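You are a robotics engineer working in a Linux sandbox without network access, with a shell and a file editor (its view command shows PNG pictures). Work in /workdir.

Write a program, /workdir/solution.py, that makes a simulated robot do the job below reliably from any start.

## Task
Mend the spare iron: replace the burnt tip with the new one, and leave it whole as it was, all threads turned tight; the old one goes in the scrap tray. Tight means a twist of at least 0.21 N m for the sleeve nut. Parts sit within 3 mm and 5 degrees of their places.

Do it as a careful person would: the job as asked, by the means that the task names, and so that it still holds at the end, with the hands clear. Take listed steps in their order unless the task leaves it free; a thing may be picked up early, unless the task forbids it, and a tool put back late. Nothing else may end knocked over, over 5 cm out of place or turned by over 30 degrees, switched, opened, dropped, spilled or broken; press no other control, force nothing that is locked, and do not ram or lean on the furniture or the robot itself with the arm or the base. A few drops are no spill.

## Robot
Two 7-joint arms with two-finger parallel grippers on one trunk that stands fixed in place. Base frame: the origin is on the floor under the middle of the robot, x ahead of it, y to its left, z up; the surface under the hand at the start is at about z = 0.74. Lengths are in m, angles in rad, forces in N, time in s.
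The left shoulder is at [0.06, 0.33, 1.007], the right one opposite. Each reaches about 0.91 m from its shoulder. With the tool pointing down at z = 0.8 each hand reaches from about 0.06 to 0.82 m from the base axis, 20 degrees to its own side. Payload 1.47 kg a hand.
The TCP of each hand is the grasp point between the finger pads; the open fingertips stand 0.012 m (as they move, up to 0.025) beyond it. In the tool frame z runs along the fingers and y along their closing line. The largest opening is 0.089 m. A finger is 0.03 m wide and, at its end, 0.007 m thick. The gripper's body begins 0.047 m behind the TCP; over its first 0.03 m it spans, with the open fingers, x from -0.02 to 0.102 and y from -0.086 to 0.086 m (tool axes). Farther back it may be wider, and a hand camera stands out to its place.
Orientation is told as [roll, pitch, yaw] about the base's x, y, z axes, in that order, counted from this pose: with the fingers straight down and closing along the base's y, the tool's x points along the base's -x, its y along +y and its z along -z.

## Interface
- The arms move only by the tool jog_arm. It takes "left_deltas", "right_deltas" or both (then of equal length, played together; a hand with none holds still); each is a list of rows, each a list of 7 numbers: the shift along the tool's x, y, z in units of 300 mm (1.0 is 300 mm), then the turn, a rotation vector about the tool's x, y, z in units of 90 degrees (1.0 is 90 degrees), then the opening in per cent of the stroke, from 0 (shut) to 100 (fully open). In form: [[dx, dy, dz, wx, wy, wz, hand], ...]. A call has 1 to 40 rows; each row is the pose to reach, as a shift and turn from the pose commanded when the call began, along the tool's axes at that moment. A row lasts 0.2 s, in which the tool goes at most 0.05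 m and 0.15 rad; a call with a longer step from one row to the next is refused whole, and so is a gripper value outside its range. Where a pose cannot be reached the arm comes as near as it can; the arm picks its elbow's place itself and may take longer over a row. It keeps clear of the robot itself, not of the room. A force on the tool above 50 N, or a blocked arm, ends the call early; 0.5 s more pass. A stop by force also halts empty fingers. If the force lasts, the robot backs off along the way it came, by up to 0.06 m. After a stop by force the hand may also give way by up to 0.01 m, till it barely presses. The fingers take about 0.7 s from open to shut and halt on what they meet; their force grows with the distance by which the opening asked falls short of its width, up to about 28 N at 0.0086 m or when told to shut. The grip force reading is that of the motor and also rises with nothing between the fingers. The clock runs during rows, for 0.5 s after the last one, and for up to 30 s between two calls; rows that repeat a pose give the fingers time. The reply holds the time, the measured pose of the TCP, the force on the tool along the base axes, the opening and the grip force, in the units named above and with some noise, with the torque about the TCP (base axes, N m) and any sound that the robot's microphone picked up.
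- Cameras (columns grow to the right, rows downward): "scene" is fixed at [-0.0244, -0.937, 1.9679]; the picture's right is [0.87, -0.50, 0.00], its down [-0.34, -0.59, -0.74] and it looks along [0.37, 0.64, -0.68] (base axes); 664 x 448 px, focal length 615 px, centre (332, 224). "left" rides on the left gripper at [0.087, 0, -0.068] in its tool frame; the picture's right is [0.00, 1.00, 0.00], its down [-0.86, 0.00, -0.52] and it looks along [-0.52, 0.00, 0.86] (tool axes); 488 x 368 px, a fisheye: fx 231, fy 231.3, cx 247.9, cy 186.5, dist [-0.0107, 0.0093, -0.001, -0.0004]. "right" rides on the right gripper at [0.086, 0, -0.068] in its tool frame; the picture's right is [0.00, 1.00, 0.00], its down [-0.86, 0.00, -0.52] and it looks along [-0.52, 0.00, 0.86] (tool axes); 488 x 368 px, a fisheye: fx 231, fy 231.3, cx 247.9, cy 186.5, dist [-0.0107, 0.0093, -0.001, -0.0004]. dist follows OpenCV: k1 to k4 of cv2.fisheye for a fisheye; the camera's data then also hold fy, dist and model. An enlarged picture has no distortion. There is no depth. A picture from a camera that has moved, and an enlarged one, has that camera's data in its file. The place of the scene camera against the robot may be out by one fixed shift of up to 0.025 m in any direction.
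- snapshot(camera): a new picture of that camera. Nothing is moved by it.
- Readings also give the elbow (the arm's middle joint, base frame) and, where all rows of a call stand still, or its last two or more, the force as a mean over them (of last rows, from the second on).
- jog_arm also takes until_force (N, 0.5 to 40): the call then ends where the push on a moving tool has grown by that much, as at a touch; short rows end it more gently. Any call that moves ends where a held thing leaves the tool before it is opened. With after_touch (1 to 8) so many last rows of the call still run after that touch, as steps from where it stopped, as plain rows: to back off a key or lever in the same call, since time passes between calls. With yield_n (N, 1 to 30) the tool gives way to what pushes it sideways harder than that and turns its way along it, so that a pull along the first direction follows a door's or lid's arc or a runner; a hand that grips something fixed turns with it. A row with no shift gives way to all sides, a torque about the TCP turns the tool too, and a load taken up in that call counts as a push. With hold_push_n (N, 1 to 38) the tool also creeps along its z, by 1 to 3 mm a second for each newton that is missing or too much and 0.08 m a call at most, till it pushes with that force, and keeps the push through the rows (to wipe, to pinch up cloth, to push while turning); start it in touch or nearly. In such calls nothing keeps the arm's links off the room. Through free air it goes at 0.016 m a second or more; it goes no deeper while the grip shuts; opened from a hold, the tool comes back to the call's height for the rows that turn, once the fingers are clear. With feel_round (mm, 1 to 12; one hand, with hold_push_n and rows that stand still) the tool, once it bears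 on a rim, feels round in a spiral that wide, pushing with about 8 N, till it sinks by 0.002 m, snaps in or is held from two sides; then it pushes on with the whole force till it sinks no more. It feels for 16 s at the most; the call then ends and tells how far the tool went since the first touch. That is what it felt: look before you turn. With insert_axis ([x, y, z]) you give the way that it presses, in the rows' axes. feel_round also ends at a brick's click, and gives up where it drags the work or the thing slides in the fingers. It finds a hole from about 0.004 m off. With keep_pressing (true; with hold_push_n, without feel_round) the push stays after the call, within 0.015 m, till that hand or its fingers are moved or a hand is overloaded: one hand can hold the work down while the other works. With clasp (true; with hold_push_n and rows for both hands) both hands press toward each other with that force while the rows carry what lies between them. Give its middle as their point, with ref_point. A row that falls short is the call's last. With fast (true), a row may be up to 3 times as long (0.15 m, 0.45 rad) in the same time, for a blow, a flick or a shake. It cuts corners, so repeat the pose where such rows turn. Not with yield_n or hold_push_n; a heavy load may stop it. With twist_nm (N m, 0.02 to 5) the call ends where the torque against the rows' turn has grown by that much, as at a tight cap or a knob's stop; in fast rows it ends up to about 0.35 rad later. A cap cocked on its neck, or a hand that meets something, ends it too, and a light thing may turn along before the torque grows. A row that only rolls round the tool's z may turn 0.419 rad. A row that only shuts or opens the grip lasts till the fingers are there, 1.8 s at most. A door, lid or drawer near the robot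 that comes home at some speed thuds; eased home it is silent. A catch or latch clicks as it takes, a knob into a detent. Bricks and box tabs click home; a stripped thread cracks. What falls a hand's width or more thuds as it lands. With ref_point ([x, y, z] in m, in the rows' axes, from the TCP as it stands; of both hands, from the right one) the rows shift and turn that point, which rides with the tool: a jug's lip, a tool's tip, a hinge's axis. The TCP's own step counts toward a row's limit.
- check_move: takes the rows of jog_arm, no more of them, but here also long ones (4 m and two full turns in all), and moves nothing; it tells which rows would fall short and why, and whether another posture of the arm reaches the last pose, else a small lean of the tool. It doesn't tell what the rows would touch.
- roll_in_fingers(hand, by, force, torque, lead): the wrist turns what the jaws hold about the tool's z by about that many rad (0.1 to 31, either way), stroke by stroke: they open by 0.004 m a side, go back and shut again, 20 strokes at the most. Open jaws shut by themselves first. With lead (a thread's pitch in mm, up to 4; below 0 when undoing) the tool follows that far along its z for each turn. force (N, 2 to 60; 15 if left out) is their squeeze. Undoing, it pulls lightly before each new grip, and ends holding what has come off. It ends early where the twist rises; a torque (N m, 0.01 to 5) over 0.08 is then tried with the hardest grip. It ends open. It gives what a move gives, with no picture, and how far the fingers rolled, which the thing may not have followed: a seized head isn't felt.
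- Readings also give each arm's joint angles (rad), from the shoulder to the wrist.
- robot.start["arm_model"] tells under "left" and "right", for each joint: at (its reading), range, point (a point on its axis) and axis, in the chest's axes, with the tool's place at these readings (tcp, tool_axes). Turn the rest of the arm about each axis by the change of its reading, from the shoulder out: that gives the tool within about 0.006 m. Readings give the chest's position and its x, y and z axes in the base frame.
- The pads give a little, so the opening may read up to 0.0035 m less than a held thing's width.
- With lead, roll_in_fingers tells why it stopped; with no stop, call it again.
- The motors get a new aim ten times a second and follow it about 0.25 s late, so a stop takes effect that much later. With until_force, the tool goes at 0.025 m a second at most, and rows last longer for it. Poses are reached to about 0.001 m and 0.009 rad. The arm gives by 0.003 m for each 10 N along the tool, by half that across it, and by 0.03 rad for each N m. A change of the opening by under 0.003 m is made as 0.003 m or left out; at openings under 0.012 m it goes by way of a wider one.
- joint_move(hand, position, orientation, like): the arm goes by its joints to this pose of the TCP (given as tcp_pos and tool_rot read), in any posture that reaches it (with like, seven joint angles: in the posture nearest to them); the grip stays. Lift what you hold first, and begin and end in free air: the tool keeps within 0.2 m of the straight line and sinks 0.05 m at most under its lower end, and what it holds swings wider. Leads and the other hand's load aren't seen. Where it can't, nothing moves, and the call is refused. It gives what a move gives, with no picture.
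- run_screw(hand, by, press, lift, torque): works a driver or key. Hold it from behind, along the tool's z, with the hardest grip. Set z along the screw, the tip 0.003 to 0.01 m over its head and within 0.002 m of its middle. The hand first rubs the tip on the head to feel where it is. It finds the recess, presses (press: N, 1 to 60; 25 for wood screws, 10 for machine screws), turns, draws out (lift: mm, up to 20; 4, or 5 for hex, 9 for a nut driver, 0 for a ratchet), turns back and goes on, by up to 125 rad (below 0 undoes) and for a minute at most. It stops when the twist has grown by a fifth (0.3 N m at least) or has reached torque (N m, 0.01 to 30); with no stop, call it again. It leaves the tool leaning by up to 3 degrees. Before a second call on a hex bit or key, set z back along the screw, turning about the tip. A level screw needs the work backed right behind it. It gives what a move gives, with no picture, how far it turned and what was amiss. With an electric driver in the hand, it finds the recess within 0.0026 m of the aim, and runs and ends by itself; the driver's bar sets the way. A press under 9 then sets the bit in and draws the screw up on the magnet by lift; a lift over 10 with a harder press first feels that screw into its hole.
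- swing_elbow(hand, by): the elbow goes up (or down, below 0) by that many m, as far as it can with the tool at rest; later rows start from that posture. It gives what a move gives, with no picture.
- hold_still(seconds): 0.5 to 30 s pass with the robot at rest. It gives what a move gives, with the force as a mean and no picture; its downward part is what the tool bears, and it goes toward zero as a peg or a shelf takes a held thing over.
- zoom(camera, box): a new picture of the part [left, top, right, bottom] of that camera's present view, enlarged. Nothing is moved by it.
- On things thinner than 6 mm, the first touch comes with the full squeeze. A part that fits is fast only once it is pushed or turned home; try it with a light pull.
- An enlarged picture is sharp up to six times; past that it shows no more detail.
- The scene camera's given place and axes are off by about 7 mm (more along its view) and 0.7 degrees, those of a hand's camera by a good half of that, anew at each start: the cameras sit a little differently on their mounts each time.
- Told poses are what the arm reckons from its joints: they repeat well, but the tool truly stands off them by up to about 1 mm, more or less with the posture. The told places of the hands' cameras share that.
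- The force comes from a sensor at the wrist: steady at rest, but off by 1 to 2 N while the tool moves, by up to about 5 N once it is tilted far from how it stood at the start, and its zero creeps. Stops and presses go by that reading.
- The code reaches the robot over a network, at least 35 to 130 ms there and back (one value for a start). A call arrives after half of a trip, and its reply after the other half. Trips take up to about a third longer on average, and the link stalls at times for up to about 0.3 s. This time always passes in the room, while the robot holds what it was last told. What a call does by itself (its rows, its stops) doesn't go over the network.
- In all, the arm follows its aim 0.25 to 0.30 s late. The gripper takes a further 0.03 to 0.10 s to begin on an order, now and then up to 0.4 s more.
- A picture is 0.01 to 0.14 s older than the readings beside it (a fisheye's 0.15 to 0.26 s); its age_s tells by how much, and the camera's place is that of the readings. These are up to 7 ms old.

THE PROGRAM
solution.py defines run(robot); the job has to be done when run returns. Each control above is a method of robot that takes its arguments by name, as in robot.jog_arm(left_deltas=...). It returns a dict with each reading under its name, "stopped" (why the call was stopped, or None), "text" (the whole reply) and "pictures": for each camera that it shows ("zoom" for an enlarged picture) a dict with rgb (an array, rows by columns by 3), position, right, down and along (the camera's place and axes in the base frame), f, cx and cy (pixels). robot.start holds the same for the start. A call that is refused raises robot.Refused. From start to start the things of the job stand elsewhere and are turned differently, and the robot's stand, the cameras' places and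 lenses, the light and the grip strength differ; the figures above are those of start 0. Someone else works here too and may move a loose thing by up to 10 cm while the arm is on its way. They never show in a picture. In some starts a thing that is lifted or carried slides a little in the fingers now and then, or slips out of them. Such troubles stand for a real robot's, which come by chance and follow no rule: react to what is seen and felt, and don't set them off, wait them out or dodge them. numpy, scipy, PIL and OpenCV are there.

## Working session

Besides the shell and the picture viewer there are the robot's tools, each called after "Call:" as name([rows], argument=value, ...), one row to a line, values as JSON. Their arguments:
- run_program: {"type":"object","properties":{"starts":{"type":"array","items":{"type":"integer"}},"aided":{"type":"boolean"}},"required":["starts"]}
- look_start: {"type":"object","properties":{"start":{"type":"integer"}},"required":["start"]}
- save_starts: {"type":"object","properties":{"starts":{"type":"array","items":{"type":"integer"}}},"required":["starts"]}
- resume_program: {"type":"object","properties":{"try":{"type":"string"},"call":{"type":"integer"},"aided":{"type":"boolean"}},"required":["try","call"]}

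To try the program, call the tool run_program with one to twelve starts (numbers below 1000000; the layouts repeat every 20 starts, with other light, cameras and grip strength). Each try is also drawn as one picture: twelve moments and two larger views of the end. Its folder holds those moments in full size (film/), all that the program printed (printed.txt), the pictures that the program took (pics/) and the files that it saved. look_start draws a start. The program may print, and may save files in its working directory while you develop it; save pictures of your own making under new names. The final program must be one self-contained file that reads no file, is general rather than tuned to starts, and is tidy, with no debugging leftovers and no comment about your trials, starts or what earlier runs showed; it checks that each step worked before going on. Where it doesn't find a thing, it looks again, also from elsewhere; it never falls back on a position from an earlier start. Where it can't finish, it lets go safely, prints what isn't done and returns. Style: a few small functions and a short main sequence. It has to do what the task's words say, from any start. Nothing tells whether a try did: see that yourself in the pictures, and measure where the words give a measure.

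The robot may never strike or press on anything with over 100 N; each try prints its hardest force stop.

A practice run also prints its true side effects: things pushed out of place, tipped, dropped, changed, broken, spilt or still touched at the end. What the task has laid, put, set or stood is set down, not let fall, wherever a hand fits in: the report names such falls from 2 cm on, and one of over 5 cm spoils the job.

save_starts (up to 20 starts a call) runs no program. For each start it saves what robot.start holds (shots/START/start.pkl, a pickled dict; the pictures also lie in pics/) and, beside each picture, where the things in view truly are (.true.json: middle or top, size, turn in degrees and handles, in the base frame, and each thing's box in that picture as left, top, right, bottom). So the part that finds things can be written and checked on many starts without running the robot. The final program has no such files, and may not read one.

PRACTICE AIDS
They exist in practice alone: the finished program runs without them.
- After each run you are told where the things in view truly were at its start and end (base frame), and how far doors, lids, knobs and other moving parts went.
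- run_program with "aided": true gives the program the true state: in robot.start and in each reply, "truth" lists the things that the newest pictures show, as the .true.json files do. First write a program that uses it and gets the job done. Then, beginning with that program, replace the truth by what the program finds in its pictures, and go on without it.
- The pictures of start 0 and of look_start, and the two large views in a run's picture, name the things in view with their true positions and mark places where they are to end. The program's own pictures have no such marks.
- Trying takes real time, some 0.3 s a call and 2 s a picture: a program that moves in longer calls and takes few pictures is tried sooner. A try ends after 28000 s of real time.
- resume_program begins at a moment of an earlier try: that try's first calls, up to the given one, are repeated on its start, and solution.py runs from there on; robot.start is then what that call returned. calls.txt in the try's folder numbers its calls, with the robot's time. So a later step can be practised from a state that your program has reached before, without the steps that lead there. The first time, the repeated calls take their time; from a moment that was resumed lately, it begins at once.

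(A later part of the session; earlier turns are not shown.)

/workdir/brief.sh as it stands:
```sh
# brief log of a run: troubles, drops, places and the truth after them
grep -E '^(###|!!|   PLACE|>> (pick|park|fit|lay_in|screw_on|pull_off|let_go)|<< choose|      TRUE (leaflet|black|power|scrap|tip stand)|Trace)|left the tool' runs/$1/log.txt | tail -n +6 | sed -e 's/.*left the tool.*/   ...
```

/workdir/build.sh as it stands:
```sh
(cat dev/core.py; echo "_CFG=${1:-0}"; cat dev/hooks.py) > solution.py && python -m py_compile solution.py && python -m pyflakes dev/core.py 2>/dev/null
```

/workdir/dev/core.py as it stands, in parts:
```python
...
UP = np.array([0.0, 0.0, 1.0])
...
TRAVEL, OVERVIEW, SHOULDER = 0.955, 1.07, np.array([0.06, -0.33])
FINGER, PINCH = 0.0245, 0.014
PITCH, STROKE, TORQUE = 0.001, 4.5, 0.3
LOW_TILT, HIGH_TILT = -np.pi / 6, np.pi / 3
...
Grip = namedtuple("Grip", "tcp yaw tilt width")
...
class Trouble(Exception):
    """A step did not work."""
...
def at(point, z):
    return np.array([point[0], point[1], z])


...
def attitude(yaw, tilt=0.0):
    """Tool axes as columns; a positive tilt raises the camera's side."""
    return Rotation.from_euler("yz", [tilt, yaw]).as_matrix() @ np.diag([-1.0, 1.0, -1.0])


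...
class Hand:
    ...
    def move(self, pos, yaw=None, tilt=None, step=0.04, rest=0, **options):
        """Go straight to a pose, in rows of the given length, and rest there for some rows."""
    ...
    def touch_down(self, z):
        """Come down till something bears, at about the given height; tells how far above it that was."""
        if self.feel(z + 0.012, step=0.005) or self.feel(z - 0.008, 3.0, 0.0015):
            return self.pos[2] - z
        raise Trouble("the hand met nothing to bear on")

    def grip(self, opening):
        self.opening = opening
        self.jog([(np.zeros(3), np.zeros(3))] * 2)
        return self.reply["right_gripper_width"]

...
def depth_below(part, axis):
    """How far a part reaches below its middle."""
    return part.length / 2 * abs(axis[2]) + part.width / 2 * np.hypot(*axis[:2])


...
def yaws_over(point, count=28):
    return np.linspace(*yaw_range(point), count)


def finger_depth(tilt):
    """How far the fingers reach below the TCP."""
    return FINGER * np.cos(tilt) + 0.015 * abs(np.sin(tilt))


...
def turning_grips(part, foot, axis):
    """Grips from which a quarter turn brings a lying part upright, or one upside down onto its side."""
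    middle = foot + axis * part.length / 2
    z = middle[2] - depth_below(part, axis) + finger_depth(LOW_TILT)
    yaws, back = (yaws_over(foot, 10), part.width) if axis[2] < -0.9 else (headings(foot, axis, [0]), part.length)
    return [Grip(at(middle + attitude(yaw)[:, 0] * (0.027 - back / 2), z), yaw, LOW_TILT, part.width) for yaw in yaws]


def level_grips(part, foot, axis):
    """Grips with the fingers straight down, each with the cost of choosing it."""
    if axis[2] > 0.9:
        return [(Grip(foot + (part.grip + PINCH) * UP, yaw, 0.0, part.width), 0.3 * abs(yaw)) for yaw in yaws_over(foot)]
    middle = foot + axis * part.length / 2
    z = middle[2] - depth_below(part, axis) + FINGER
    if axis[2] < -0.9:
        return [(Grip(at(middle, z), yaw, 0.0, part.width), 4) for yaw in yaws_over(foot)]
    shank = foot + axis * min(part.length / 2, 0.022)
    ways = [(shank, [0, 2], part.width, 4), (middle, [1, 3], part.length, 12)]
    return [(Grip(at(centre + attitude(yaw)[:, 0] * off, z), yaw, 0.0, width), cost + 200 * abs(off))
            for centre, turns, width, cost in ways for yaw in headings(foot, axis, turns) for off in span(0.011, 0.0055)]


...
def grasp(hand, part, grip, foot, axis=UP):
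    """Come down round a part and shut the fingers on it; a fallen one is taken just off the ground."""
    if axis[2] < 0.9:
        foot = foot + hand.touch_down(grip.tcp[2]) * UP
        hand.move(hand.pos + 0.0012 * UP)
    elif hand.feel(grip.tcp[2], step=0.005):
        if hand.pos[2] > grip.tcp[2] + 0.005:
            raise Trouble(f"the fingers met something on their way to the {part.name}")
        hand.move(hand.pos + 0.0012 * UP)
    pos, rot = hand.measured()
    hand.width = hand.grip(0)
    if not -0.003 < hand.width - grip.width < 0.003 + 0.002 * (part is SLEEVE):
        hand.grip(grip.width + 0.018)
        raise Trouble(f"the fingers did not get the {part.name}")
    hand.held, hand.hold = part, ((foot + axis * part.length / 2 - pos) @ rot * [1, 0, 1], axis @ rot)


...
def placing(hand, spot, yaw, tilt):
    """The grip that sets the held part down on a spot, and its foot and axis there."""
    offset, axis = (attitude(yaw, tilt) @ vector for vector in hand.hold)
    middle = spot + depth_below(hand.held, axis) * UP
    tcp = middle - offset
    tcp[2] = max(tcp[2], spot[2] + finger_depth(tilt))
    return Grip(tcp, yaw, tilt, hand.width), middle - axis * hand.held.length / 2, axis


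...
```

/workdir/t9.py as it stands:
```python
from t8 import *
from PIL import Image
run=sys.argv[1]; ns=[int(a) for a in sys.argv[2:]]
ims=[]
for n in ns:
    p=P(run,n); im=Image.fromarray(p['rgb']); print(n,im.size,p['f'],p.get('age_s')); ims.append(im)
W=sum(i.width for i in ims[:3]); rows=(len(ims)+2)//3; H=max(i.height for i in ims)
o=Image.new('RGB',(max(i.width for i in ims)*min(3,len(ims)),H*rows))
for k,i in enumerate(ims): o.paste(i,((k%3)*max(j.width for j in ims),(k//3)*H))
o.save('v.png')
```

```bash
cd /workdir; sed -n 270,560p dev/core.py
```

```text
    def glance(self):
        return View(self.robot.snapshot(camera="right")["pictures"]["right"], self.fix)

    def zoom(self, point, half):
        """An enlarged picture of what lies within half of the point."""
        pos, rot = self.measured()
        eye, axes = pos + rot @ self.mount, self.mount_axes @ rot.T
        aim = View({**self.lens, "position": eye, **dict(zip(("right", "down", "along"), axes))}, self.fix)
        middle, reach = aim.project(point), max(41, self.lens["f"] * half / np.linalg.norm(point - eye))
        height, width = self.lens["rgb"].shape[:2]
        box = np.clip(np.array([middle.real, middle.imag] * 2) + reach * np.array([-1, -1, 1, 1]),
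                      0, [width, height] * 2)
        return View(self.robot.zoom(camera="right", box=[int(v) for v in box])["pictures"]["zoom"], self.fix)


def peaks(score, cells, count, apart):
    """The places of the highest scores, some way apart."""
    score = score.copy()
    for _ in range(count):
        best = cells.reshape(-1, 3)[score.argmax()]
        score[np.linalg.norm(cells - best, axis=-1) < apart] = -np.inf
        yield best


def iron_guesses(views):
    """Places where every view shows brass at the nut's height over blue at the block's, best first."""
    middle = np.mean([view.eye for view in views], 0) + [0.1, 0, 0]
    cells, score = sheet(middle, SEAT), np.inf
    for view in views:
        red, green, blue = np.moveaxis(view.hue - np.median(view.hue, (0, 1)), 2, 0)
        brass = cv2.blur(view.sample(np.clip(np.minimum(red, green) - blue, 0, 0.6), cells), (13, 13))
        block = cv2.blur(view.sample(np.clip(blue - red - 0.2, 0, 0.3), sheet(middle, 0.772)), (35, 35))
        score = np.minimum(score, brass * (block + 0.02))
    return peaks(score, cells, 3, 0.03)


def calibrate(views, iron):
    """Fit the iron's axis and the camera's fix to where the iron appears in views from all round."""
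    seen = []
    for view in views:
        foot, _ = view.find(IRON, iron, 0.012)
        shifts = grid(span(0.001, 0.0002), span(0.001, 0.0002), span(0.008, 0.001))
        foot, _ = view.match(IRON, foot, shifts @ np.array([[1, 0, 0], [0, 1, 0], unit(foot - view.eye)]))
        seen.append((foot - view.eye) @ view.axes.T)

    def misfit(x):
        views[0].fix[:6] = x[2:]
        errors = [(at(x, SEAT) - view.eye) @ view.axes.T - ray for view, ray in zip(views, seen)]
        errors = [(error - 0.85 * (error @ ray) * ray) / 0.0002 for error, ray in zip(errors, unit(np.array(seen)))]
        return np.concatenate([x[2:5] / 0.004, x[5:] / 0.007, *errors])

    fit = least_squares(misfit, np.r_[iron[:2], np.zeros(6)], x_scale=1e-3, loss="soft_l1", f_scale=2)
    return at(fit.x, SEAT), np.abs(misfit(fit.x)[6:]).max() * 0.0002


def feel_axis(hand, iron):
    """Pinch the nut from two sides in turn; the arm gives way toward where the axis truly is."""
    first = hand.yaw
    hover(hand, nut_grip(at(iron, THREAD_END), first))
    for yaw in first + np.array([0, 1, 1, 0]) * np.pi / 2:
        hand.move(at(iron, hand.pos[2]), yaw)
        grasp(hand, NUT, nut_grip(at(iron, THREAD_END), yaw), at(iron, THREAD_END))
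        across = attitude(yaw)[:, 1]
        iron = iron + across * ((hand.measured()[0] - iron) @ across)
        hand.held = None
        hand.grip(NUT.width + 0.012)
    return iron


def find_iron(hand):
    """The point on the iron's axis where the tip sits; calibrates the camera on it."""
    for x, y in ((0.42, -0.05), (0.42, 0.14), (0.45, -0.3), (0.3, 0.0)):
        views = []
        for side in (-0.08, 0.08):
            hand.travel(np.array([x, y + side, OVERVIEW]), 0.0)
            views.append(hand.glance())
        for guess in iron_guesses(views):
            hand.travel(at(guess, 1.02), 0.0)
            close = [hand.zoom(guess + 0.01 * UP, 0.06)]
            guess, score = close[0].find(IRON, guess, 0.02)
            if score < 0.3:
                continue
            low, high = yaw_range(guess)
            for yaw in np.linspace(high, high - STROKE, 4):
                hand.move(at(guess, 0.93), yaw, rest=2)
                close.append(hand.zoom(guess + 0.02 * UP, 0.05))
            iron, error = calibrate(close, guess)
            if error < 0.001:
                hand.fix[6:] = feel_axis(hand, iron) - iron
                return iron + hand.fix[6:]
            hand.fix[:] = 0
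    raise Trouble("the iron was not found")


def find_plate(grey, allowed, cells):
    """The three pegs of the stand, the grey rectangle that lies alone on the mat."""
    side = span(0.08, CELL)
    found = []
    for yaw in np.arange(0, np.pi, 0.06):
        turned = (side[:, None] + 1j * side) * np.exp(-1j * yaw)
        beyond = np.maximum(np.abs(turned.real) - 0.06, np.abs(turned.imag) - 0.023)
        core, rim = beyond < 0, (beyond >= 0) & (beyond < 0.01)
        score = (cv2.filter2D((grey & allowed).astype(np.float32), -1, core / core.sum())
                 - cv2.filter2D(grey.astype(np.float32), -1, rim / rim.sum()))
        found.append((score.max(), cells.reshape(-1, 3)[score.argmax()], np.array([np.cos(yaw), np.sin(yaw), 0])))
    score, middle, along = max(found, key=lambda item: item[0])
    return [middle + along * peg for peg in (-0.04, 0, 0.04)] if score > 0.4 else []


def depth_below(part, axis):
    """How far a part reaches below its middle."""
    return part.length / 2 * abs(axis[2]) + part.width / 2 * np.hypot(*axis[:2])


def spine(part, foot, axis, count=8):
    return foot + np.outer(np.linspace(0.1, 0.9, count) * part.length, axis)


def identify(view, part, point):
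    """The score, foot and axis with which a part rests near a point: lying, upright or upside down."""
    def fits(axes, middle, half, step):
        for axis in axes:
            foot = at(middle, point[2] + depth_below(part, axis)) - axis * part.length / 2
            foot, score = view.match(part.profile, foot, grid(span(half, step), span(half, step), [0]), axis)
            yield Fit(score, foot, axis)

    def lying(headings):
        return [unit(np.array([np.cos(heading), np.sin(heading), part.sag])) for heading in headings]

    rough = sorted(fits(lying(np.arange(0, 2 * np.pi, 0.07)), point, 0.018, 0.0012), key=lambda fit: fit.score)
    found = list(fits([UP, -UP] if part in (NUT, SLEEVE) else [UP], point, 0.018, 0.0006))
    for _, foot, axis in rough[-4:]:
        found += fits(lying(np.arctan2(axis[1], axis[0]) + span(0.04, 0.02)), foot + axis * part.length / 2, 0.002, 0.0004)
    return max(found, key=lambda fit: fit.score)


def has_colour(view, part, fit, mat):
    """Whether the picture shows brass, burnt black or bright steel where the part would be."""
    across = unit(np.cross(fit.axis, [0.3, 0.5, 0.8]))
    ring = Rotation.from_rotvec(np.outer(np.arange(10) * np.pi / 5, fit.axis)).apply(0.4 * part.width * across)
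    body = spine(part, fit.foot, fit.axis)[:5, None] + ring
    red, green, blue = colour = np.median(view.sample(view.light, body), (0, 1)) - mat
    if part is NUT:
        return green - blue > 0.25
    if part is OLD_TIP:
        return colour.mean() < -0.35 and red - blue < 0.75
    return green - blue < 0.25 and (part is SLEEVE or colour.mean() > -0.45)


class Bench:
    """What is known of the bench: the iron, the bare mat, what is in the hand's way, and the loose parts."""

    def __init__(self, hand, iron):
        self.hand, self.iron, self.cells = hand, iron, sheet(iron, TABLE)
        self.range = np.linalg.norm(self.cells - at(iron, TABLE), axis=-1)
        self.places, self.failed, self.first_sights = {}, [], []
        self.floor, low = self.range < 0.2, self.range < 0.06
        self.aim = self.over_iron().find(IRON, iron, 0.004)[0]
        for side in (-0.12, 0.06):
            self.first_sights.append((side, self.overview(side)))
            low |= self.bare | ndimage.binary_dilation(self.red, iterations=4)
        low = ndimage.binary_fill_holes(ndimage.binary_closing(np.pad(low, 8, "edge"), iterations=6))[8:-8, 8:-8]
        labels = ndimage.label(ndimage.binary_opening(low, np.ones((31, 31))))[0]
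        self.floor = low & ndimage.binary_dilation(labels == labels[self.cell(iron)], iterations=12)
        tall = ~self.floor & (np.linalg.norm(self.cells[..., :2], axis=-1) > np.linalg.norm(iron[:2]))
        inward = ndimage.distance_transform_edt(tall) * CELL
        self.tall = np.concatenate([self.columns(tall & (inward > (z - 0.85) / 2), 5 if z < 0.85 else 10, [z])
                                    for z in np.arange(TABLE + 0.01, 1.02, 0.033)])

    def columns(self, mask, every, heights):
        return np.concatenate([self.cells[::every, ::every][mask[::every, ::every]] + UP * (z - TABLE) for z in heights])

    def tint(self, view, z):
        """The hue at a height over the cells, counted from the mat's."""
        hue = cv2.GaussianBlur(view.sample(view.hue, sheet(self.iron, z)), (0, 0), 1.0)
        seen = view.sample(view.light, self.cells).mean(2) > 3
        return hue - np.median(hue[self.floor & seen], 0)

    def look(self):
        """Take in the mat, the tray and the low things from where the hand is."""
        view = self.view = self.hand.glance()
        self.bare = np.linalg.norm(self.tint(view, TABLE), axis=-1) < 0.065
        self.room = ndimage.distance_transform_edt(ndimage.binary_closing(self.bare)) * CELL
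        tint = self.tint(view, TRAY_RIM - 0.004)
        self.red = ndimage.binary_closing(tint[..., 0] - tint[..., 1:].max(-1) > 0.6, iterations=5)
        self.red = ndimage.binary_opening(ndimage.binary_fill_holes(self.red), iterations=6)
        labels, count = ndimage.label(self.red)
        self.tray = None
        for k in range(count):
            middle, size, _ = cv2.minAreaRect(self.cells[labels == k + 1, :2].astype(np.float32))
            if np.abs(np.sort(size) - [0.086, 0.122]).max() < 0.018:
                self.tray = at(middle, TRAY_FLOOR)
        low = ndimage.binary_erosion(self.floor & ~self.bare) & ~ndimage.binary_dilation(self.red, iterations=5)
        rim = self.red & ~ndimage.binary_erosion(self.red, iterations=3)
        self.clutter = np.concatenate([self.columns(low, 3, [PLATE]), self.columns(rim, 2, [PLATE, TRAY_RIM]),
                                       self.columns(low & (self.range < 0.05), 3, [BLOCK])])
        return view

    def overview(self, side):
        self.hand.opening = 0.0 if self.hand.held else 0.089
        self.hand.travel(at(self.iron + [-0.02, side, 0], OVERVIEW), 0.0)
        return self.look()

    def over_iron(self):
        """A close picture of the iron, always from the same pose so that heights can be compared."""
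        self.hand.travel(at(self.iron, TRAVEL), 0.0)
        return self.hand.zoom(self.iron + 0.025 * UP, 0.065)

    def on_iron(self, part):
        """The foot of the part if it is on the iron, at whatever height."""
        shifts = grid(span(0.0003, 0.0003), span(0.0009, 0.0003), np.arange(-0.0012, 0.036, 0.0003))
        foot, score = self.over_iron().match(part.profile, at(self.aim, THREAD_END if part is NUT else SEAT), shifts)
        return at(self.iron, foot[2]) if score > 0.28 else None

    def cell(self, point):
        return tuple(np.clip(np.round((point - self.cells[0, 0])[:2] / CELL).astype(int), 0, len(self.cells) - 1))

    def obstacles(self, target=None):
        """Balls (x, y, z, radius, weight) of all that the hand should keep off."""
        clutter = self.clutter
        if target in self.places:
            image = self.view.cast(spine(target, *self.places[target]), TABLE)
            apart = np.linalg.norm(clutter[:, None, :2] - image[:, :2], axis=-1).min(1)
            clutter = clutter[apart > target.width / 2 + 0.007]
        balls = [[*at(self.iron, z), 0.015, 30] for z in np.arange(0.78, 0.885, 0.012)]
        balls += [[*point, part.width / 2, 30] for part, place in self.places.items()
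                  if part != target for point in spine(part, *place, 5)]
        points = np.concatenate([clutter, self.tall])
        return np.concatenate([balls, np.c_[points, np.zeros(len(points)), np.ones(len(points))]])

    def changes(self, before):
        """How much each cell of the floor has changed since an earlier view from the same pose."""
        cells, near = sheet(self.iron, TABLE + 0.007), np.ones((3, 3))
        now, then = (view.sample(view.light, cells) for view in (self.view, before))
        now -= cv2.resize(ndimage.median_filter((now - then)[::3, ::3], (11, 11, 1)), now.shape[:2])
        change = np.linalg.norm(now - np.clip(now, cv2.erode(then, near), cv2.dilate(then, near)), axis=-1)
        seen = ndimage.binary_erosion(cv2.erode(then.mean(2), near) > 2, iterations=2)
        change *= seen & ndimage.binary_dilation(self.floor, iterations=5)
        for point in self.view.cast(at(self.iron, 0) + np.outer(np.arange(0.82, 0.9, 0.01), UP), TABLE + 0.007):
            change[np.linalg.norm(cells - point, axis=-1) < 0.024] = 0
        return cv2.GaussianBlur(np.minimum(change, 0.3), (0, 0), 2.5)

    def recognise(self, part, point, change):
        """The part's fit near a point, with no score if colour, change or a better fit speak against it."""
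        close, mat = self.hand.zoom(point, 0.07), np.median(self.view.sample(self.view.light, self.cells)[self.bare], 0)

        def rate(kind):
            fit = identify(close, kind, point)
            changed = max(change[self.cell(p)] for p in self.view.cast(spine(kind, *fit[1:])[2:6], TABLE + 0.007))
            return fit._replace(score=fit.score * (changed > 0.06 and has_colour(close, kind, fit, mat)))

        fit = rate(part)
        for rival in (NUT, SLEEVE) if fit.score > 0.25 and part not in (NUT, OLD_TIP) else ():
            other = fit if rival is part else rate(rival)
            apart = np.linalg.norm((spine(part, *fit[1:]) - other.foot - other.axis * rival.length / 2)[:, :2], axis=1)
            if other.score * (1.5 if rival is NUT else 1) > fit.score and apart.min() < rival.width / 2:
                return fit._replace(score=0)
        return fit

    def sightings(self, part, before):
        """Fits of a part on the stand's pegs and wherever the bench has changed."""
        tint = np.linalg.norm(self.tint(self.view, PLATE), axis=-1)
        pegs = find_plate((tint > 0.065) & (tint < 0.25), self.floor, sheet(self.iron, PLATE))
        if pegs and part is NEW_TIP:
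            close = self.hand.zoom(pegs[1] + 0.02 * UP, 0.08)
            for foot, score in (close.find(part.profile, peg, 0.01) for peg in pegs):
                yield Fit(score, foot, UP)
        change = self.changes(before)
        for point in peaks(change, self.cells, 9, 0.026):
            if change[self.cell(point)] > 0.1:
                on_plate = any(np.linalg.norm((point - peg)[:2]) < 0.024 for peg in pegs)
                ground = TRAY_FLOOR if self.red[self.cell(point)] else PLATE if on_plate else TABLE
                yield self.recognise(part, at(point, ground), change)

    def search(self, part):
        """Look over the bench for a loose part and remember how it rests; tells whether it was found."""
        self.places.pop(part, None)
        best = Fit(0.25, None, None)
        for side, before in sorted(self.first_sights, key=lambda sight: abs(self.iron[1] + sight[0] - self.hand.pos[1])):
            self.overview(side)
            for fit in self.sightings(part, before):
                doubts = sum(np.linalg.norm((grip.tcp - fit.foot)[:2]) < 0.03 for grip in self.failed)
                best = max(best, fit._replace(score=fit.score - 0.03 * min(doubts, 3)), key=lambda fit: fit.score)
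                if best.score > 0.5:
                    break
            if best.score > 0.45:
                break
        if best.foot is not None:
            self.places[part] = best.foot, best.axis
        return part in self.places
```

```bash
cd /workdir; sh brief.sh 019_start0 150 | head -80; ls runs/019_start0 | head -30
```

```text
   PLACE new tip ([0.5519, -0.0349, 0.752],[0.0, 0.0, 1.0])
>> park
<< choose (([0.4145, 0.0538, 0.7657],0.07458,0,0.0299),0.05069,[0.4149, 0.0539, 0.74],[0.0001, -0.002, 1.0]) 
### DROPPED sleeve nut
!! park the sleeve nut slipped out of the fingers
!! take_off the sleeve nut slipped out of the fingers
>> let_go
>> pull_off sleeve [0.5049, 0.0398, 0.83]
>> park
<< choose (([0.415, 0.0538, 0.7782],0.07458,0,0.0145),0.02237,[0.4149, 0.0539, 0.74],[0.0001, -0.001, 1.0]) 
>> pull_off burnt tip [0.5049, 0.0398, 0.8288] 1.047
>> lay_in_tray
<< choose (([0.4697, 0.179, 0.7765],-4.361,0,0.0107),0.5715) 
### DROPPED burnt tip
!! lay_in_tray the burnt tip slipped out of the fingers
!! scrap the burnt tip slipped out of the fingers
>> let_go
   PLACE burnt tip ([0.4699, 0.1289, 0.7454],[0.9994, -0.0332, 0.0])
>> pick burnt tip
<< choose (([0.5005, 0.1168, 0.7645],-1.604,0,0.062),14.2) 
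!! pick the hand met nothing to bear on
!! scrap the hand met nothing to bear on
>> let_go
   PLACE burnt tip ([0.4699, 0.1285, 0.7454],[0.9998, -0.02, 0.0])
>> pick burnt tip
<< choose (([0.5007, 0.1168, 0.7645],-1.591,0,0.062),14.2) 
!! pick the hand met nothing to bear on
!! scrap the hand met nothing to bear on
>> let_go
   PLACE burnt tip ([0.4699, 0.1285, 0.7454],[0.9994, -0.0332, 0.0])
>> pick burnt tip
<< choose (([0.5005, 0.1164, 0.7645],-1.604,0,0.062),14.2) 
!! pick the hand met nothing to bear on
!! scrap the hand met nothing to bear on
>> let_go
   PLACE burnt tip ([0.4699, 0.1285, 0.7454],[0.9994, -0.0332, 0.0])
>> pick burnt tip
<< choose (([0.5011, 0.1329, 0.7645],-1.604,0,0.062),13.1) 
!! pick the fingers did not get the burnt tip
!! scrap the fingers did not get the burnt tip
>> let_go
   PLACE burnt tip ([0.4699, 0.1285, 0.7454],[0.9994, -0.0332, 0.0])
>> pick burnt tip
<< choose (([0.5005, 0.1164, 0.7645],-1.604,0,0.062),14.2) 
!! pick the hand met nothing to bear on
!! scrap the hand met nothing to bear on
>> let_go
   PLACE burnt tip ([0.4699, 0.1285, 0.7454],[0.9998, -0.02, 0.0])
>> pick burnt tip
<< choose (([0.5007, 0.1168, 0.7645],-1.591,0,0.062),14.2) 
!! pick the hand met nothing to bear on
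!! scrap the hand met nothing to bear on
>> let_go
   PLACE burnt tip ([0.4699, 0.1285, 0.7454],[0.9994, -0.0332, 0.0])
>> pick burnt tip
<< choose (([0.5011, 0.1329, 0.7645],-1.604,0,0.062),13.1) 
!! pick the fingers did not get the burnt tip
!! scrap the fingers did not get the burnt tip
>> let_go
   PLACE burnt tip ([0.4699, 0.1289, 0.7454],[0.9994, -0.0332, 0.0])
>> pick burnt tip
<< choose (([0.5011, 0.1333, 0.7645],-1.604,0,0.062),13.1) 
      TRUE scrap tray [0.472, 0.179, 0.753] tilt 0 yaw -89.0
!! pick the fingers did not get the burnt tip
!! scrap the fingers did not get the burnt tip
>> let_go
   PLACE burnt tip ([0.4699, 0.1285, 0.7454],[0.9994, -0.0332, 0.0])
>> pick burnt tip
<< choose (([0.5005, 0.1164, 0.7645],-1.604,0,0.062),14.2) 
!! pick the hand met nothing to bear on
!! scrap the hand met nothing to bear on
>> let_go
calls.txt
film
film.png
log.txt
p003.pkl
p005.pkl
p007.pkl
p009.pkl
p012.pkl
p015.pkl
p018.pkl
p043.pkl
p045.pkl
p047.pkl
p049.pkl
p050.pkl
p052.pkl
p112.pkl
p121.pkl
p123.pkl
p129.pkl
p141.pkl
p143.pkl
p160.pkl
p162.pkl
p163.pkl
p164.pkl
p175.pkl
p177.pkl
p178.pkl
```

```bash
cd /workdir; awk '/>> pick burnt tip/{c++} c==1||c==4' runs/019_start0/log.txt | cut -c1-230 | head -70; python t9.py 019_start0 162 163 164
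```

```text
>> pick burnt tip
 #165 check_move {} every row is in reach
<< choose (([0.5005, 0.1168, 0.7645],-1.604,0,0.062),14.2) 
 #166 jog_ t237 n4 g90  p 0.4851 0.1001 1.0705 r 0.0 -0.002 -1.608 F -0.4 -0.5 0.1 T -0.01 w 0.08 0.0 q7 -0.918 
 #167 jog_ t239 n5 g90  p 0.5006 0.117 0.9549 r 0.0 -0.002 -1.606 F 0.19 -0.02 -0.5 T 0.0 w 0.08 0.1 q7 -0.955 
 #168 jog_ t241 n7 g90  p 0.501 0.1166 0.8246 r 0.0 -0.002 -1.606 F -0.17 -0.13 -0.22 T 0.0 w 0.08 0.0 q7 -1.011 
 #169 jog_ t244 n10 g90 {'until_force': 4.0} p 0.5003 0.1167 0.7763 r 0.0 -0.002 -1.606 F -0.2 -0.2 0.3 T 0.0 w 0.08 0.0 q7 -1.026 
 #170 jog_ t247 n14 g90 {'until_force': 3.0} p 0.5006 0.1167 0.7563 r 0.0 -0.002 -1.606 F 0.0 -0.3 0.0 T 0.0 w 0.08 0.2 q7 -1.031 
!! pick the hand met nothing to bear on
!! scrap the hand met nothing to bear on
>> let_go
 #171 jog_ t251 n16 g90 {'until_force': 12.0} p 0.5009 0.1171 0.8366 r 0.002 0.0 -1.606 F 0.0 -0.4 -0.2 T 0.0 w 0.08 0.1 q7 -0.998 
>> scrap burnt tip
 #172 jog_ t252 n3 g90  p 0.5004 0.1159 0.9546 r 0.0 -0.002 -1.606 F -0.1 -0.4 -0.8 T -0.01 w 0.08 0.0 q7 -0.956 
 #173 jog_ t253 n4 g90  p 0.5 0.1166 0.9559 r 0.0 -0.004 0.005 F 0.1 -0.7 0.1 T -0.01 w 0.08 0.0 q7 -2.464 
 #174 jog_ t255 n4 g90  p 0.5052 0.0397 0.9551 r 0.0 -0.002 0.0 F -0.08 -0.64 -0.39 T 0.0 w 0.08 0.0 q7 -2.56 
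 #175 zoom {'camera': 'right', 'box': [170, 93, 329, 252]} 
   ONIRON 5.4 ([0.5051, 0.0407, 0.839],0.009795)
>> search burnt tip
 #176 jog_ t257 n6 g100  p 0.4846 0.0997 1.0703 r 0.0 -0.002 0.0 F -0.3 -0.42 0.55 T 0.0 w 0.0887 0.0 q7 -2.442 
 #177 snapshot {'camera': 'right'} 
 #178 zoom {'camera': 'right', 'box': [179, 0, 261, 63]} 
<< recognise (0,[0.3279, 0.0562, 0.74],[0.0, 0.0, 1.0]) 
 #179 zoom {'camera': 'right', 'box': [224, 82, 306, 164]} 
<< recognise (0.5645,[0.4699, 0.1285, 0.7454],[0.9998, -0.02, 0.0]) 
<< search True 
   PLACE burnt tip ([0.4699, 0.1285, 0.7454],[0.9998, -0.02, 0.0])
>> pick burnt tip
 #210 check_move {} every row is in reach
<< choose (([0.5011, 0.1329, 0.7645],-1.604,0,0.062),13.1) 
 #211 jog_ t315 n4 g90  p 0.4851 0.0996 1.0703 r 0.0 0.0 -1.607 F 0.1 -0.1 -0.2 T 0.0 w 0.08 0.1 q7 -0.885 
 #212 jog_ t317 n6 g90  p 0.5009 0.1331 0.9549 r 0.0 0.0 -1.604 F -0.06 -0.29 -0.42 T 0.0 w 0.08 0.0 q7 -0.904 
 #213 jog_ t319 n7 g90  p 0.5008 0.1328 0.8245 r 0.0 0.0 -1.604 F 0.26 -0.27 -0.46 T 0.0 w 0.08 0.0 q7 -0.955 
 #214 jog_ t322 n10 g90 {'until_force': 4.0} p 0.5012 0.1334 0.7815 r -0.003 0.002 -1.604 F -0.3 -0.5 1.2 T 0.01 w 0.08 0.7 q7 -0.965 | stopped in row 10 (right hand): the force on the tool changed by as much as was asked; the com
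 #215 jog_ t323 n1 g90  p 0.5012 0.1334 0.7824 r 0.0 0.0 -1.606 F -0.1 -0.3 0.3 T 0.0 w 0.08 0.0 q7 -0.963 
 #216 jog_ t325 n2 g0  p 0.5008 0.1362 0.7901 r 0.005 0.005 -1.602 F -3.47 -1.49 9.13 T 0.01 w 0.0 21.9 q7 -0.962 
 #217 jog_ t327 n2 g90  p 0.5011 0.136 0.7894 r 0.005 0.005 -1.602 F -0.01 -0.64 0.11 T -0.01 w 0.08 0.1 q7 -0.96 
!! pick the fingers did not get the burnt tip
!! scrap the fingers did not get the burnt tip
>> let_go
 #218 jog_ t331 n16 g90 {'until_force': 12.0} p 0.5015 0.1333 0.8619 r -0.003 -0.009 -1.602 F 0.0 -0.7 -0.4 T 0.0 w 0.08 0.2 q7 -0.922 
>> scrap burnt tip
 #219 jog_ t332 n3 g90  p 0.5006 0.1339 0.955 r 0.002 -0.002 -1.604 F -0.3 -0.3 -0.6 T -0.01 w 0.08 0.1 q7 -0.895 
 #220 jog_ t333 n4 g90  p 0.5012 0.1337 0.9556 r 0.003 0.002 0.002 F 0.3 -0.4 -0.1 T 0.0 w 0.08 0.0 q7 -2.416 
 #221 jog_ t335 n5 g90  p 0.5041 0.0399 0.9551 r 0.004 0.0 -0.001 F -0.12 -0.81 -0.23 T -0.01 w 0.08 0.0 q7 -2.52 
 #222 zoom {'camera': 'right', 'box': [170, 95, 328, 253]} 
   ONIRON 5.4 ([0.5048, 0.0407, 0.8396],0.01551)
>> search burnt tip
 #223 jog_ t337 n6 g100  p 0.4849 0.099 1.0705 r 0.004 -0.002 -0.001 F -0.51 -0.63 0.07 T -0.01 w 0.0887 0.1 q7 -2.417 
 #224 snapshot {'camera': 'right'} 
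 #225 zoom {'camera': 'right', 'box': [224, 81, 306, 163]} 
<< recognise (0.5583,[0.4699, 0.1285, 0.7454],[0.9994, -0.0332, 0.0]) 
<< search True 
   PLACE burnt tip ([0.4699, 0.1285, 0.7454],[0.9994, -0.0332, 0.0])
162 (488, 368) 231.0 0.198
163 (488, 488) 1006.6 0.167
164 (488, 488) 1217.9 0.176
```

View /workdir/v.png

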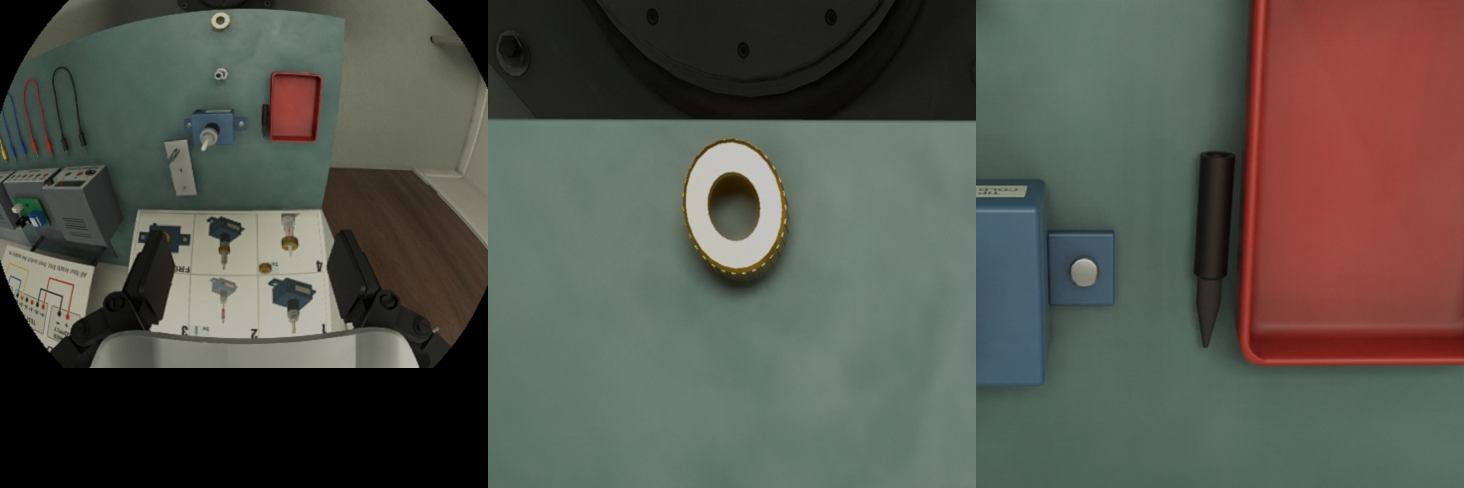

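```bash
cd /workdir; cp dev/core.py dev/core_v3.py; python - <<'E'
import re
s=open('dev/core.py').read()
def rep(a,b,n=1):
    global s
    assert s.count(a)==n,(a,s.count(a))
    s=s.replace(a,b)
rep('''def finger_depth(tilt):
    """How far the fingers reach below the TCP."""
    return FINGER * np.cos(tilt) + 0.015 * abs(np.sin(tilt))
''','''def finger_depth(opening, tilt=0.0):
    """How far the fingers reach below the TCP; they draw back as they open."""
    return (FINGER - 9.6 * (opening / 2 - 0.008) ** 2) * np.cos(tilt) + 0.015 * abs(np.sin(tilt))
''')
rep("FINGER, PINCH = 0.0245, 0.014","FINGER, PINCH = 0.025, 0.014")
rep("z = middle[2] - depth_below(part, axis) + finger_depth(LOW_TILT)","z = middle[2] - depth_below(part, axis) + finger_depth(part.width, LOW_TILT)")
rep('''    z = middle[2] - depth_below(part, axis) + FINGER
    if axis[2] < -0.9:
        return [(Grip(at(middle, z), yaw, 0.0, part.width), 4) for yaw in yaws_over(foot)]
''','''    ground = middle[2] - depth_below(part, axis)
    if axis[2] < -0.9:
        return [(Grip(at(middle, ground + finger_depth(part.width)), yaw, 0.0, part.width), 4) for yaw in yaws_over(foot)]
''')
rep("return [(Grip(at(centre + attitude(yaw)[:, 0] * off, z), yaw, 0.0, width), cost + 200 * abs(off))\n","return [(Grip(at(centre + attitude(yaw)[:, 0] * off, ground + finger_depth(width)), yaw, 0.0, width), cost + 200 * abs(off))\n")
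rep('''        foot = foot + hand.touch_down(grip.tcp[2]) * UP
        hand.move(hand.pos + 0.0012 * UP)
''','''        growth = finger_depth(grip.width, grip.tilt) - finger_depth(hand.opening, grip.tilt)
        above = hand.touch_down(grip.tcp[2] - growth)
        if above > 0.015:
            raise Trouble(f"the fingers met something on their way to the {part.name}")
        foot = foot + above * UP
        hand.move(hand.pos + (max(growth, 0) + 0.0012) * UP)
''')
rep("spot[2] + finger_depth(tilt))","spot[2] + finger_depth(hand.width, tilt))")
open('dev/core.py','w').write(s)
E
sh build.sh 2
```

```text
(no output)
```

Call:
run_program(starts=[0,21,22,23], aided=true)

```text
start 0: the program ran to its end; ended at 467 s after 301 calls; force stops 0; side effects: iron tip burnt was dropped, not set down; picture: runs/020_start0/film.png
truly, at the start (base frame, m): new tip middle [0.552, -0.034, 0.783], turned -87.0 degrees; tip sleeve middle [0.505, 0.04, 0.851], turned -90.0 degrees; sleeve nut middle [0.505, 0.04, 0.829], turned -90.0 degrees; burnt tip middle [0.505, 0.04, 0.861], turned -90.0 degrees; scrap tray top [0.47, 0.178, 0.744], turned -90.0 degrees; scrap tray middle [0.47, 0.178, 0.753], turned -90.0 degrees; power supply switch middle [0.578, -0.23, 0.782], turned to -12.0 degrees (shut -12.0, open 12.0); black plug middle [0.518, -0.259, 0.746], turned -90.0 degrees; tip stand middle [0.592, -0.031, 0.751], turned 3.0 degrees; black test lead middle [0.416, -0.29, 0.743]; power supply middle [0.65, -0.278, 0.792], turned -90.0 degrees; black plug middle [0.524, -0.321, 0.746], turned -90.0 degrees; red plug middle [0.525, -0.382, 0.746], turned -90.0 degrees; red test lead middle [0.417, -0.412, 0.743]; leaflet middle [0.792, 0.052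, 0.873], turned -89.0 degrees
truly, at the end (base frame, m): new tip middle [0.552, -0.034, 0.783], turned -87.0 degrees; tip sleeve middle [0.424, -0.035, 0.76], turned -76.0 degrees; sleeve nut middle [0.432, 0.054, 0.747], turned 53.0 degrees; burnt tip middle [0.496, 0.087, 0.752], turned 78.0 degrees; scrap tray top [0.47, 0.178, 0.744], turned -90.0 degrees; scrap tray middle [0.47, 0.178, 0.753], turned -90.0 degrees; tip stand middle [0.592, -0.031, 0.751], turned 3.0 degrees; leaflet middle [0.792, 0.052, 0.873], turned -89.0 degrees; power supply switch middle [0.578, -0.23, 0.782], turned to -12.0 degrees (shut -12.0, open 12.0)
truly, parts that move: power supply switch turns from -12 (shut) to 12 (open) degrees: -12 at the start, -12 to -12 on the way, -12 at the end
the sleeve nut slipped out of the fingers
the burnt tip slipped out of the fingers
the fingers met something on their way to the burnt tip
the fingers met something on their way to the burnt tip
the fingers met something on their way to the burnt tip
the fingers met something on their way to the burnt tip
the fingers met something on their way to the burnt tip
the fingers met something on their way to the burnt tip
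the fingers met something on their way to the burnt tip
the fingers met something on their way to the burnt tip
the fingers met something on their way to the burnt tip
Not done: scrap the burnt tip, put on the new tip, put on the sleeve, fasten the sleeve nut.

start 21: the program ran to its end; ended at 530 s after 317 calls; force stops 0; side effects: none; picture: runs/020_start21/film.png
truly, at the start (base frame, m): new tip middle [0.466, -0.124, 0.783], turned -57.0 degrees; tip sleeve middle [0.455, 0.04, 0.851], turned -90.0 degrees; sleeve nut middle [0.455, 0.04, 0.829], turned -90.0 degrees; burnt tip middle [0.455, 0.04, 0.861], turned -90.0 degrees; scrap tray top [0.42, 0.178, 0.744], turned -90.0 degrees; scrap tray middle [0.42, 0.178, 0.753], turned -90.0 degrees; power supply switch middle [0.528, -0.229, 0.782], turned to -12.0 degrees (shut -12.0, open 12.0); tip stand middle [0.499, -0.102, 0.751], turned 33.0 degrees; black plug middle [0.468, -0.259, 0.746], turned -90.0 degrees; black test lead middle [0.367, -0.29, 0.743]; black plug middle [0.474, -0.321, 0.746], turned -90.0 degrees; power supply middle [0.6, -0.278, 0.792], turned -90.0 degrees; leaflet middle [0.696, 0.025, 0.873], turned -90.0 degrees; red plug middle [0.475, -0.382, 0.746], turned -90.0 degrees; red test lead middle [0.367, -0.412, 0.743]
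truly, at the end (base frame, m): new tip middle [0.455, 0.04, 0.861], turned -59.0 degrees; tip sleeve middle [0.455, 0.041, 0.85], turned -100.0 degrees; sleeve nut middle [0.455, 0.04, 0.829], turned 3.0 degrees; burnt tip middle [0.42, 0.176, 0.75], turned -168.0 degrees; scrap tray top [0.42, 0.178, 0.744], turned -90.0 degrees; leaflet middle [0.696, 0.025, 0.873], turned -90.0 degrees; scrap tray middle [0.42, 0.178, 0.753], turned -90.0 degrees; tip stand middle [0.499, -0.102, 0.751], turned 33.0 degrees; power supply switch middle [0.528, -0.229, 0.782], turned to -12.0 degrees (shut -12.0, open 12.0); black plug middle [0.468, -0.259, 0.746], turned -90.0 degrees; power supply middle [0.6, -0.278, 0.792], turned -90.0 degrees
truly, parts that move: power supply switch turns from -12 (shut) to 12 (open) degrees: -12 at the start, -12 to -12 on the way, -12 at the end
the sleeve nut slipped out of the fingers
the new tip slipped out of the fingers
the sleeve slipped out of the fingers
The iron has its new tip and is tight.

start 22: the program ran to its end; ended at 779 s after 469 calls; force stops 0; side effects: iron tip burnt was dropped, not set down; picture: runs/020_start22/film.png
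truly, at the start (base frame, m): new tip middle [0.378, -0.156, 0.783], turned -108.0 degrees; tip sleeve middle [0.405, -0.01, 0.851], turned -90.0 degrees; sleeve nut middle [0.405, -0.01, 0.829], turned -90.0 degrees; burnt tip middle [0.405, -0.01, 0.861], turned -90.0 degrees; scrap tray top [0.296, -0.035, 0.744], turned 169.0 degrees; power supply switch middle [0.478, -0.279, 0.782], turned to -12.0 degrees (shut -12.0, open 12.0); black plug middle [0.418, -0.309, 0.746], turned -90.0 degrees; power supply middle [0.55, -0.328, 0.792], turned -90.0 degrees; tip stand middle [0.416, -0.169, 0.751], turned -18.0 degrees; black test lead middle [0.317, -0.34, 0.743]; black plug middle [0.424, -0.371, 0.746], turned -90.0 degrees; red plug middle [0.425, -0.432, 0.746], turned -90.0 degrees; red test lead middle [0.317, -0.462, 0.743]; scrap tray middle [0.296, -0.035, 0.753], turned 169.0 degrees; red plug middle [0.417, -0.494, 0.746], turned -90.0 degrees; leaflet middle [0.658, -0.031, 0.873], turned -89.0 degrees
truly, at the end (base frame, m): new tip middle [0.405, -0.01, 0.861], turned -106.0 degrees; tip sleeve middle [0.405, -0.01, 0.85], turned -72.0 degrees; sleeve nut middle [0.405, -0.01, 0.829], turned -35.0 degrees; burnt tip middle [0.297, -0.035, 0.75], turned 166.0 degrees; scrap tray top [0.296, -0.035, 0.744], turned 169.0 degrees; scrap tray middle [0.296, -0.035, 0.753], turned 169.0 degrees; leaflet middle [0.658, -0.031, 0.873], turned -89.0 degrees; tip stand middle [0.416, -0.169, 0.751], turned -18.0 degrees; power supply switch middle [0.478, -0.279, 0.782], turned to -12.0 degrees (shut -12.0, open 12.0); black plug middle [0.418, -0.309, 0.746], turned -90.0 degrees; power supply middle [0.55, -0.328, 0.792], turned -90.0 degrees
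truly, parts that move: power supply switch turns from -12 (shut) to 12 (open) degrees: -12 at the start, -12 to -12 on the way, -12 at the end
the burnt tip slipped out of the fingers
the sleeve slipped out of the fingers
the sleeve nut slipped out of the fingers
The iron has its new tip and is tight.

start 23: the program ran to its end; ended at 528 s after 303 calls; force stops 0; side effects: none; picture: runs/020_start23/film.png
truly, at the start (base frame, m): new tip middle [0.488, -0.146, 0.783], turned -88.0 degrees; tip sleeve middle [0.455, -0.06, 0.851], turned -90.0 degrees; sleeve nut middle [0.455, -0.06, 0.829], turned -90.0 degrees; burnt tip middle [0.455, -0.06, 0.861], turned -90.0 degrees; scrap tray top [0.42, 0.078, 0.744], turned -90.0 degrees; scrap tray middle [0.42, 0.078, 0.753], turned -90.0 degrees; power supply switch middle [0.528, -0.329, 0.782], turned to -12.0 degrees (shut -12.0, open 12.0); black plug middle [0.468, -0.359, 0.746], turned -90.0 degrees; black test lead middle [0.367, -0.39, 0.743]; tip stand middle [0.528, -0.145, 0.751], turned 2.0 degrees; power supply middle [0.6, -0.378, 0.792], turned -90.0 degrees; black plug middle [0.474, -0.421, 0.746], turned -90.0 degrees; red plug middle [0.475, -0.482, 0.746], turned -90.0 degrees
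truly, at the end (base frame, m): new tip middle [0.455, -0.06, 0.861], turned -89.0 degrees; tip sleeve middle [0.455, -0.06, 0.85], turned -83.0 degrees; sleeve nut middle [0.455, -0.06, 0.829], turned 41.0 degrees; burnt tip middle [0.42, 0.076, 0.749], turned -163.0 degrees; scrap tray top [0.42, 0.078, 0.744], turned -90.0 degrees; tip stand middle [0.528, -0.145, 0.751], turned 2.0 degrees; scrap tray middle [0.42, 0.078, 0.753], turned -90.0 degrees; leaflet middle [0.714, -0.084, 0.873], turned -90.0 degrees; power supply switch middle [0.528, -0.329, 0.782], turned to -12.0 degrees (shut -12.0, open 12.0); black plug middle [0.468, -0.359, 0.746], turned -90.0 degrees; power supply middle [0.6, -0.378, 0.792], turned -90.0 degrees
truly, parts that move: power supply switch turns from -12 (shut) to 12 (open) degrees: -12 at the start, -12 to -12 on the way, -12 at the end
the sleeve nut slipped out of the fingers
The iron has its new tip and is tight.
```

```bash
cd /workdir; sh brief.sh 020_start0 130 | sed -n 12,44p; grep -n -B3 'recognise (0\.[1-9]' runs/020_start0/log.txt | head -8 | cut -c1-150; grep 'TRUE burnt' runs/020_start0/log.txt | tail -3
```

```text
>> lay_in_tray
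<< choose (([0.4705, 0.1793, 0.7761],-4.362,0,0.0107),0.5718) 
### DROPPED burnt tip
!! lay_in_tray the burnt tip slipped out of the fingers
!! scrap the burnt tip slipped out of the fingers
>> let_go
   PLACE burnt tip ([0.4679, 0.0919, 0.7454],[0.9814, -0.192, 0.0])
>> pick burnt tip
<< choose (([0.5005, 0.0967, 0.7599],-1.764,0,0.062),14.2) 
!! pick the fingers met something on their way to the burnt tip
!! scrap the fingers met something on their way to the burnt tip
>> let_go
   PLACE burnt tip ([0.4679, 0.0919, 0.7454],[0.9814, -0.192, 0.0])
>> pick burnt tip
<< choose (([0.5005, 0.0967, 0.7599],-1.764,0,0.062),14.2) 
!! pick the fingers met something on their way to the burnt tip
!! scrap the fingers met something on their way to the burnt tip
>> let_go
   PLACE burnt tip ([0.4678, 0.0914, 0.7454],[0.9867, -0.1625, 0.0])
>> pick burnt tip
<< choose (([0.5001, 0.0972, 0.7599],-1.734,0,0.062),14.2) 
!! pick the fingers met something on their way to the burnt tip
!! scrap the fingers met something on their way to the burnt tip
>> let_go
   PLACE burnt tip ([0.4682, 0.0914, 0.7454],[0.9867, -0.1625, 0.0])
>> pick burnt tip
<< choose (([0.5005, 0.0972, 0.7599],-1.734,0,0.062),14.2) 
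!! pick the fingers met something on their way to the burnt tip
!! scrap the fingers met something on their way to the burnt tip
>> let_go
   PLACE burnt tip ([0.4682, 0.091, 0.7454],[0.9867, -0.1625, 0.0])
>> pick burnt tip
<< choose (([0.5005, 0.0968, 0.7599],-1.734,0,0.062),14.2) 
238- #164 zoom {'camera': 'right', 'box': [179, 42, 261, 124]} 
239-<< recognise (0,[0.4321, 0.0563, 0.74],[0.0, 0.0, 1.0]) 
240- #165 zoom {'camera': 'right', 'box': [197, 77, 279, 159]} 
241:<< recognise (0.4701,[0.4679, 0.0919, 0.7454],[0.9814, -0.192, 0.0]) 
242- #166 zoom {'camera': 'right', 'box': [128, 47, 210, 129]} 
243-<< recognise (0,[0.4221, -0.0345, 0.74],[0.0, 0.0, 1.0]) 
244- #167 zoom {'camera': 'right', 'box': [201, 63, 283, 145]} 
245:<< recognise (0.3637,[0.4887, 0.0791, 0.74],[0.0, 0.0, 1.0]) 
      TRUE burnt tip [0.505, 0.04, 0.861] tilt 0 yaw -90.0
      TRUE burnt tip [0.496, 0.087, 0.752] tilt 77 yaw 78.0
```

```bash
cd /workdir; python t9.py 020_start0 163 165 167; awk '/>> pick burnt tip/{c++} c==1' runs/020_start0/log.txt | cut -c1-200 | head -12
```

```text
163 (488, 368) 231.0 0.185
165 (488, 488) 1209.4 0.182
167 (488, 488) 1159.1 0.175
>> pick burnt tip
 #169 check_move {} every row is in reach
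<< choose (([0.5005, 0.0967, 0.7599],-1.764,0,0.062),14.2) 
 #170 jog_ t243 n5 g90  p 0.4847 0.0999 1.0701 r 0.0 0.0 -1.765 F -0.3 -0.1 0.2 T -0.02 w 0.0795 0.0 q7 -0.757 
 #171 jog_ t245 n5 g90  p 0.5006 0.0967 0.9548 r 0.0 0.0 -1.763 F 0.31 -0.05 -0.46 T 0.0 w 0.0795 0.1 q7 -0.817 
 #172 jog_ t247 n7 g90  p 0.5006 0.0965 0.8203 r 0.0 0.0 -1.763 F 0.1 0.04 -0.41 T 0.0 w 0.0795 0.0 q7 -0.88 
 #173 jog_ t249 n11 g90 {'until_force': 4.0} p 0.5008 0.0968 0.7823 r 0.001 -0.002 -1.763 F -0.1 -0.1 0.8 T 0.02 w 0.0795 0.0 q7 -0.89 | stopped in row 10 (right hand): the force on the tool changed b
!! pick the fingers met something on their way to the burnt tip
!! scrap the fingers met something on their way to the burnt tip
>> let_go
 #174 jog_ t253 n16 g90 {'until_force': 12.0} p 0.5004 0.0965 0.862 r 0.0 0.0 -1.765 F -0.1 -0.1 0.1 T 0.0 w 0.0795 0.0 q7 -0.841 
>> scrap burnt tip
```

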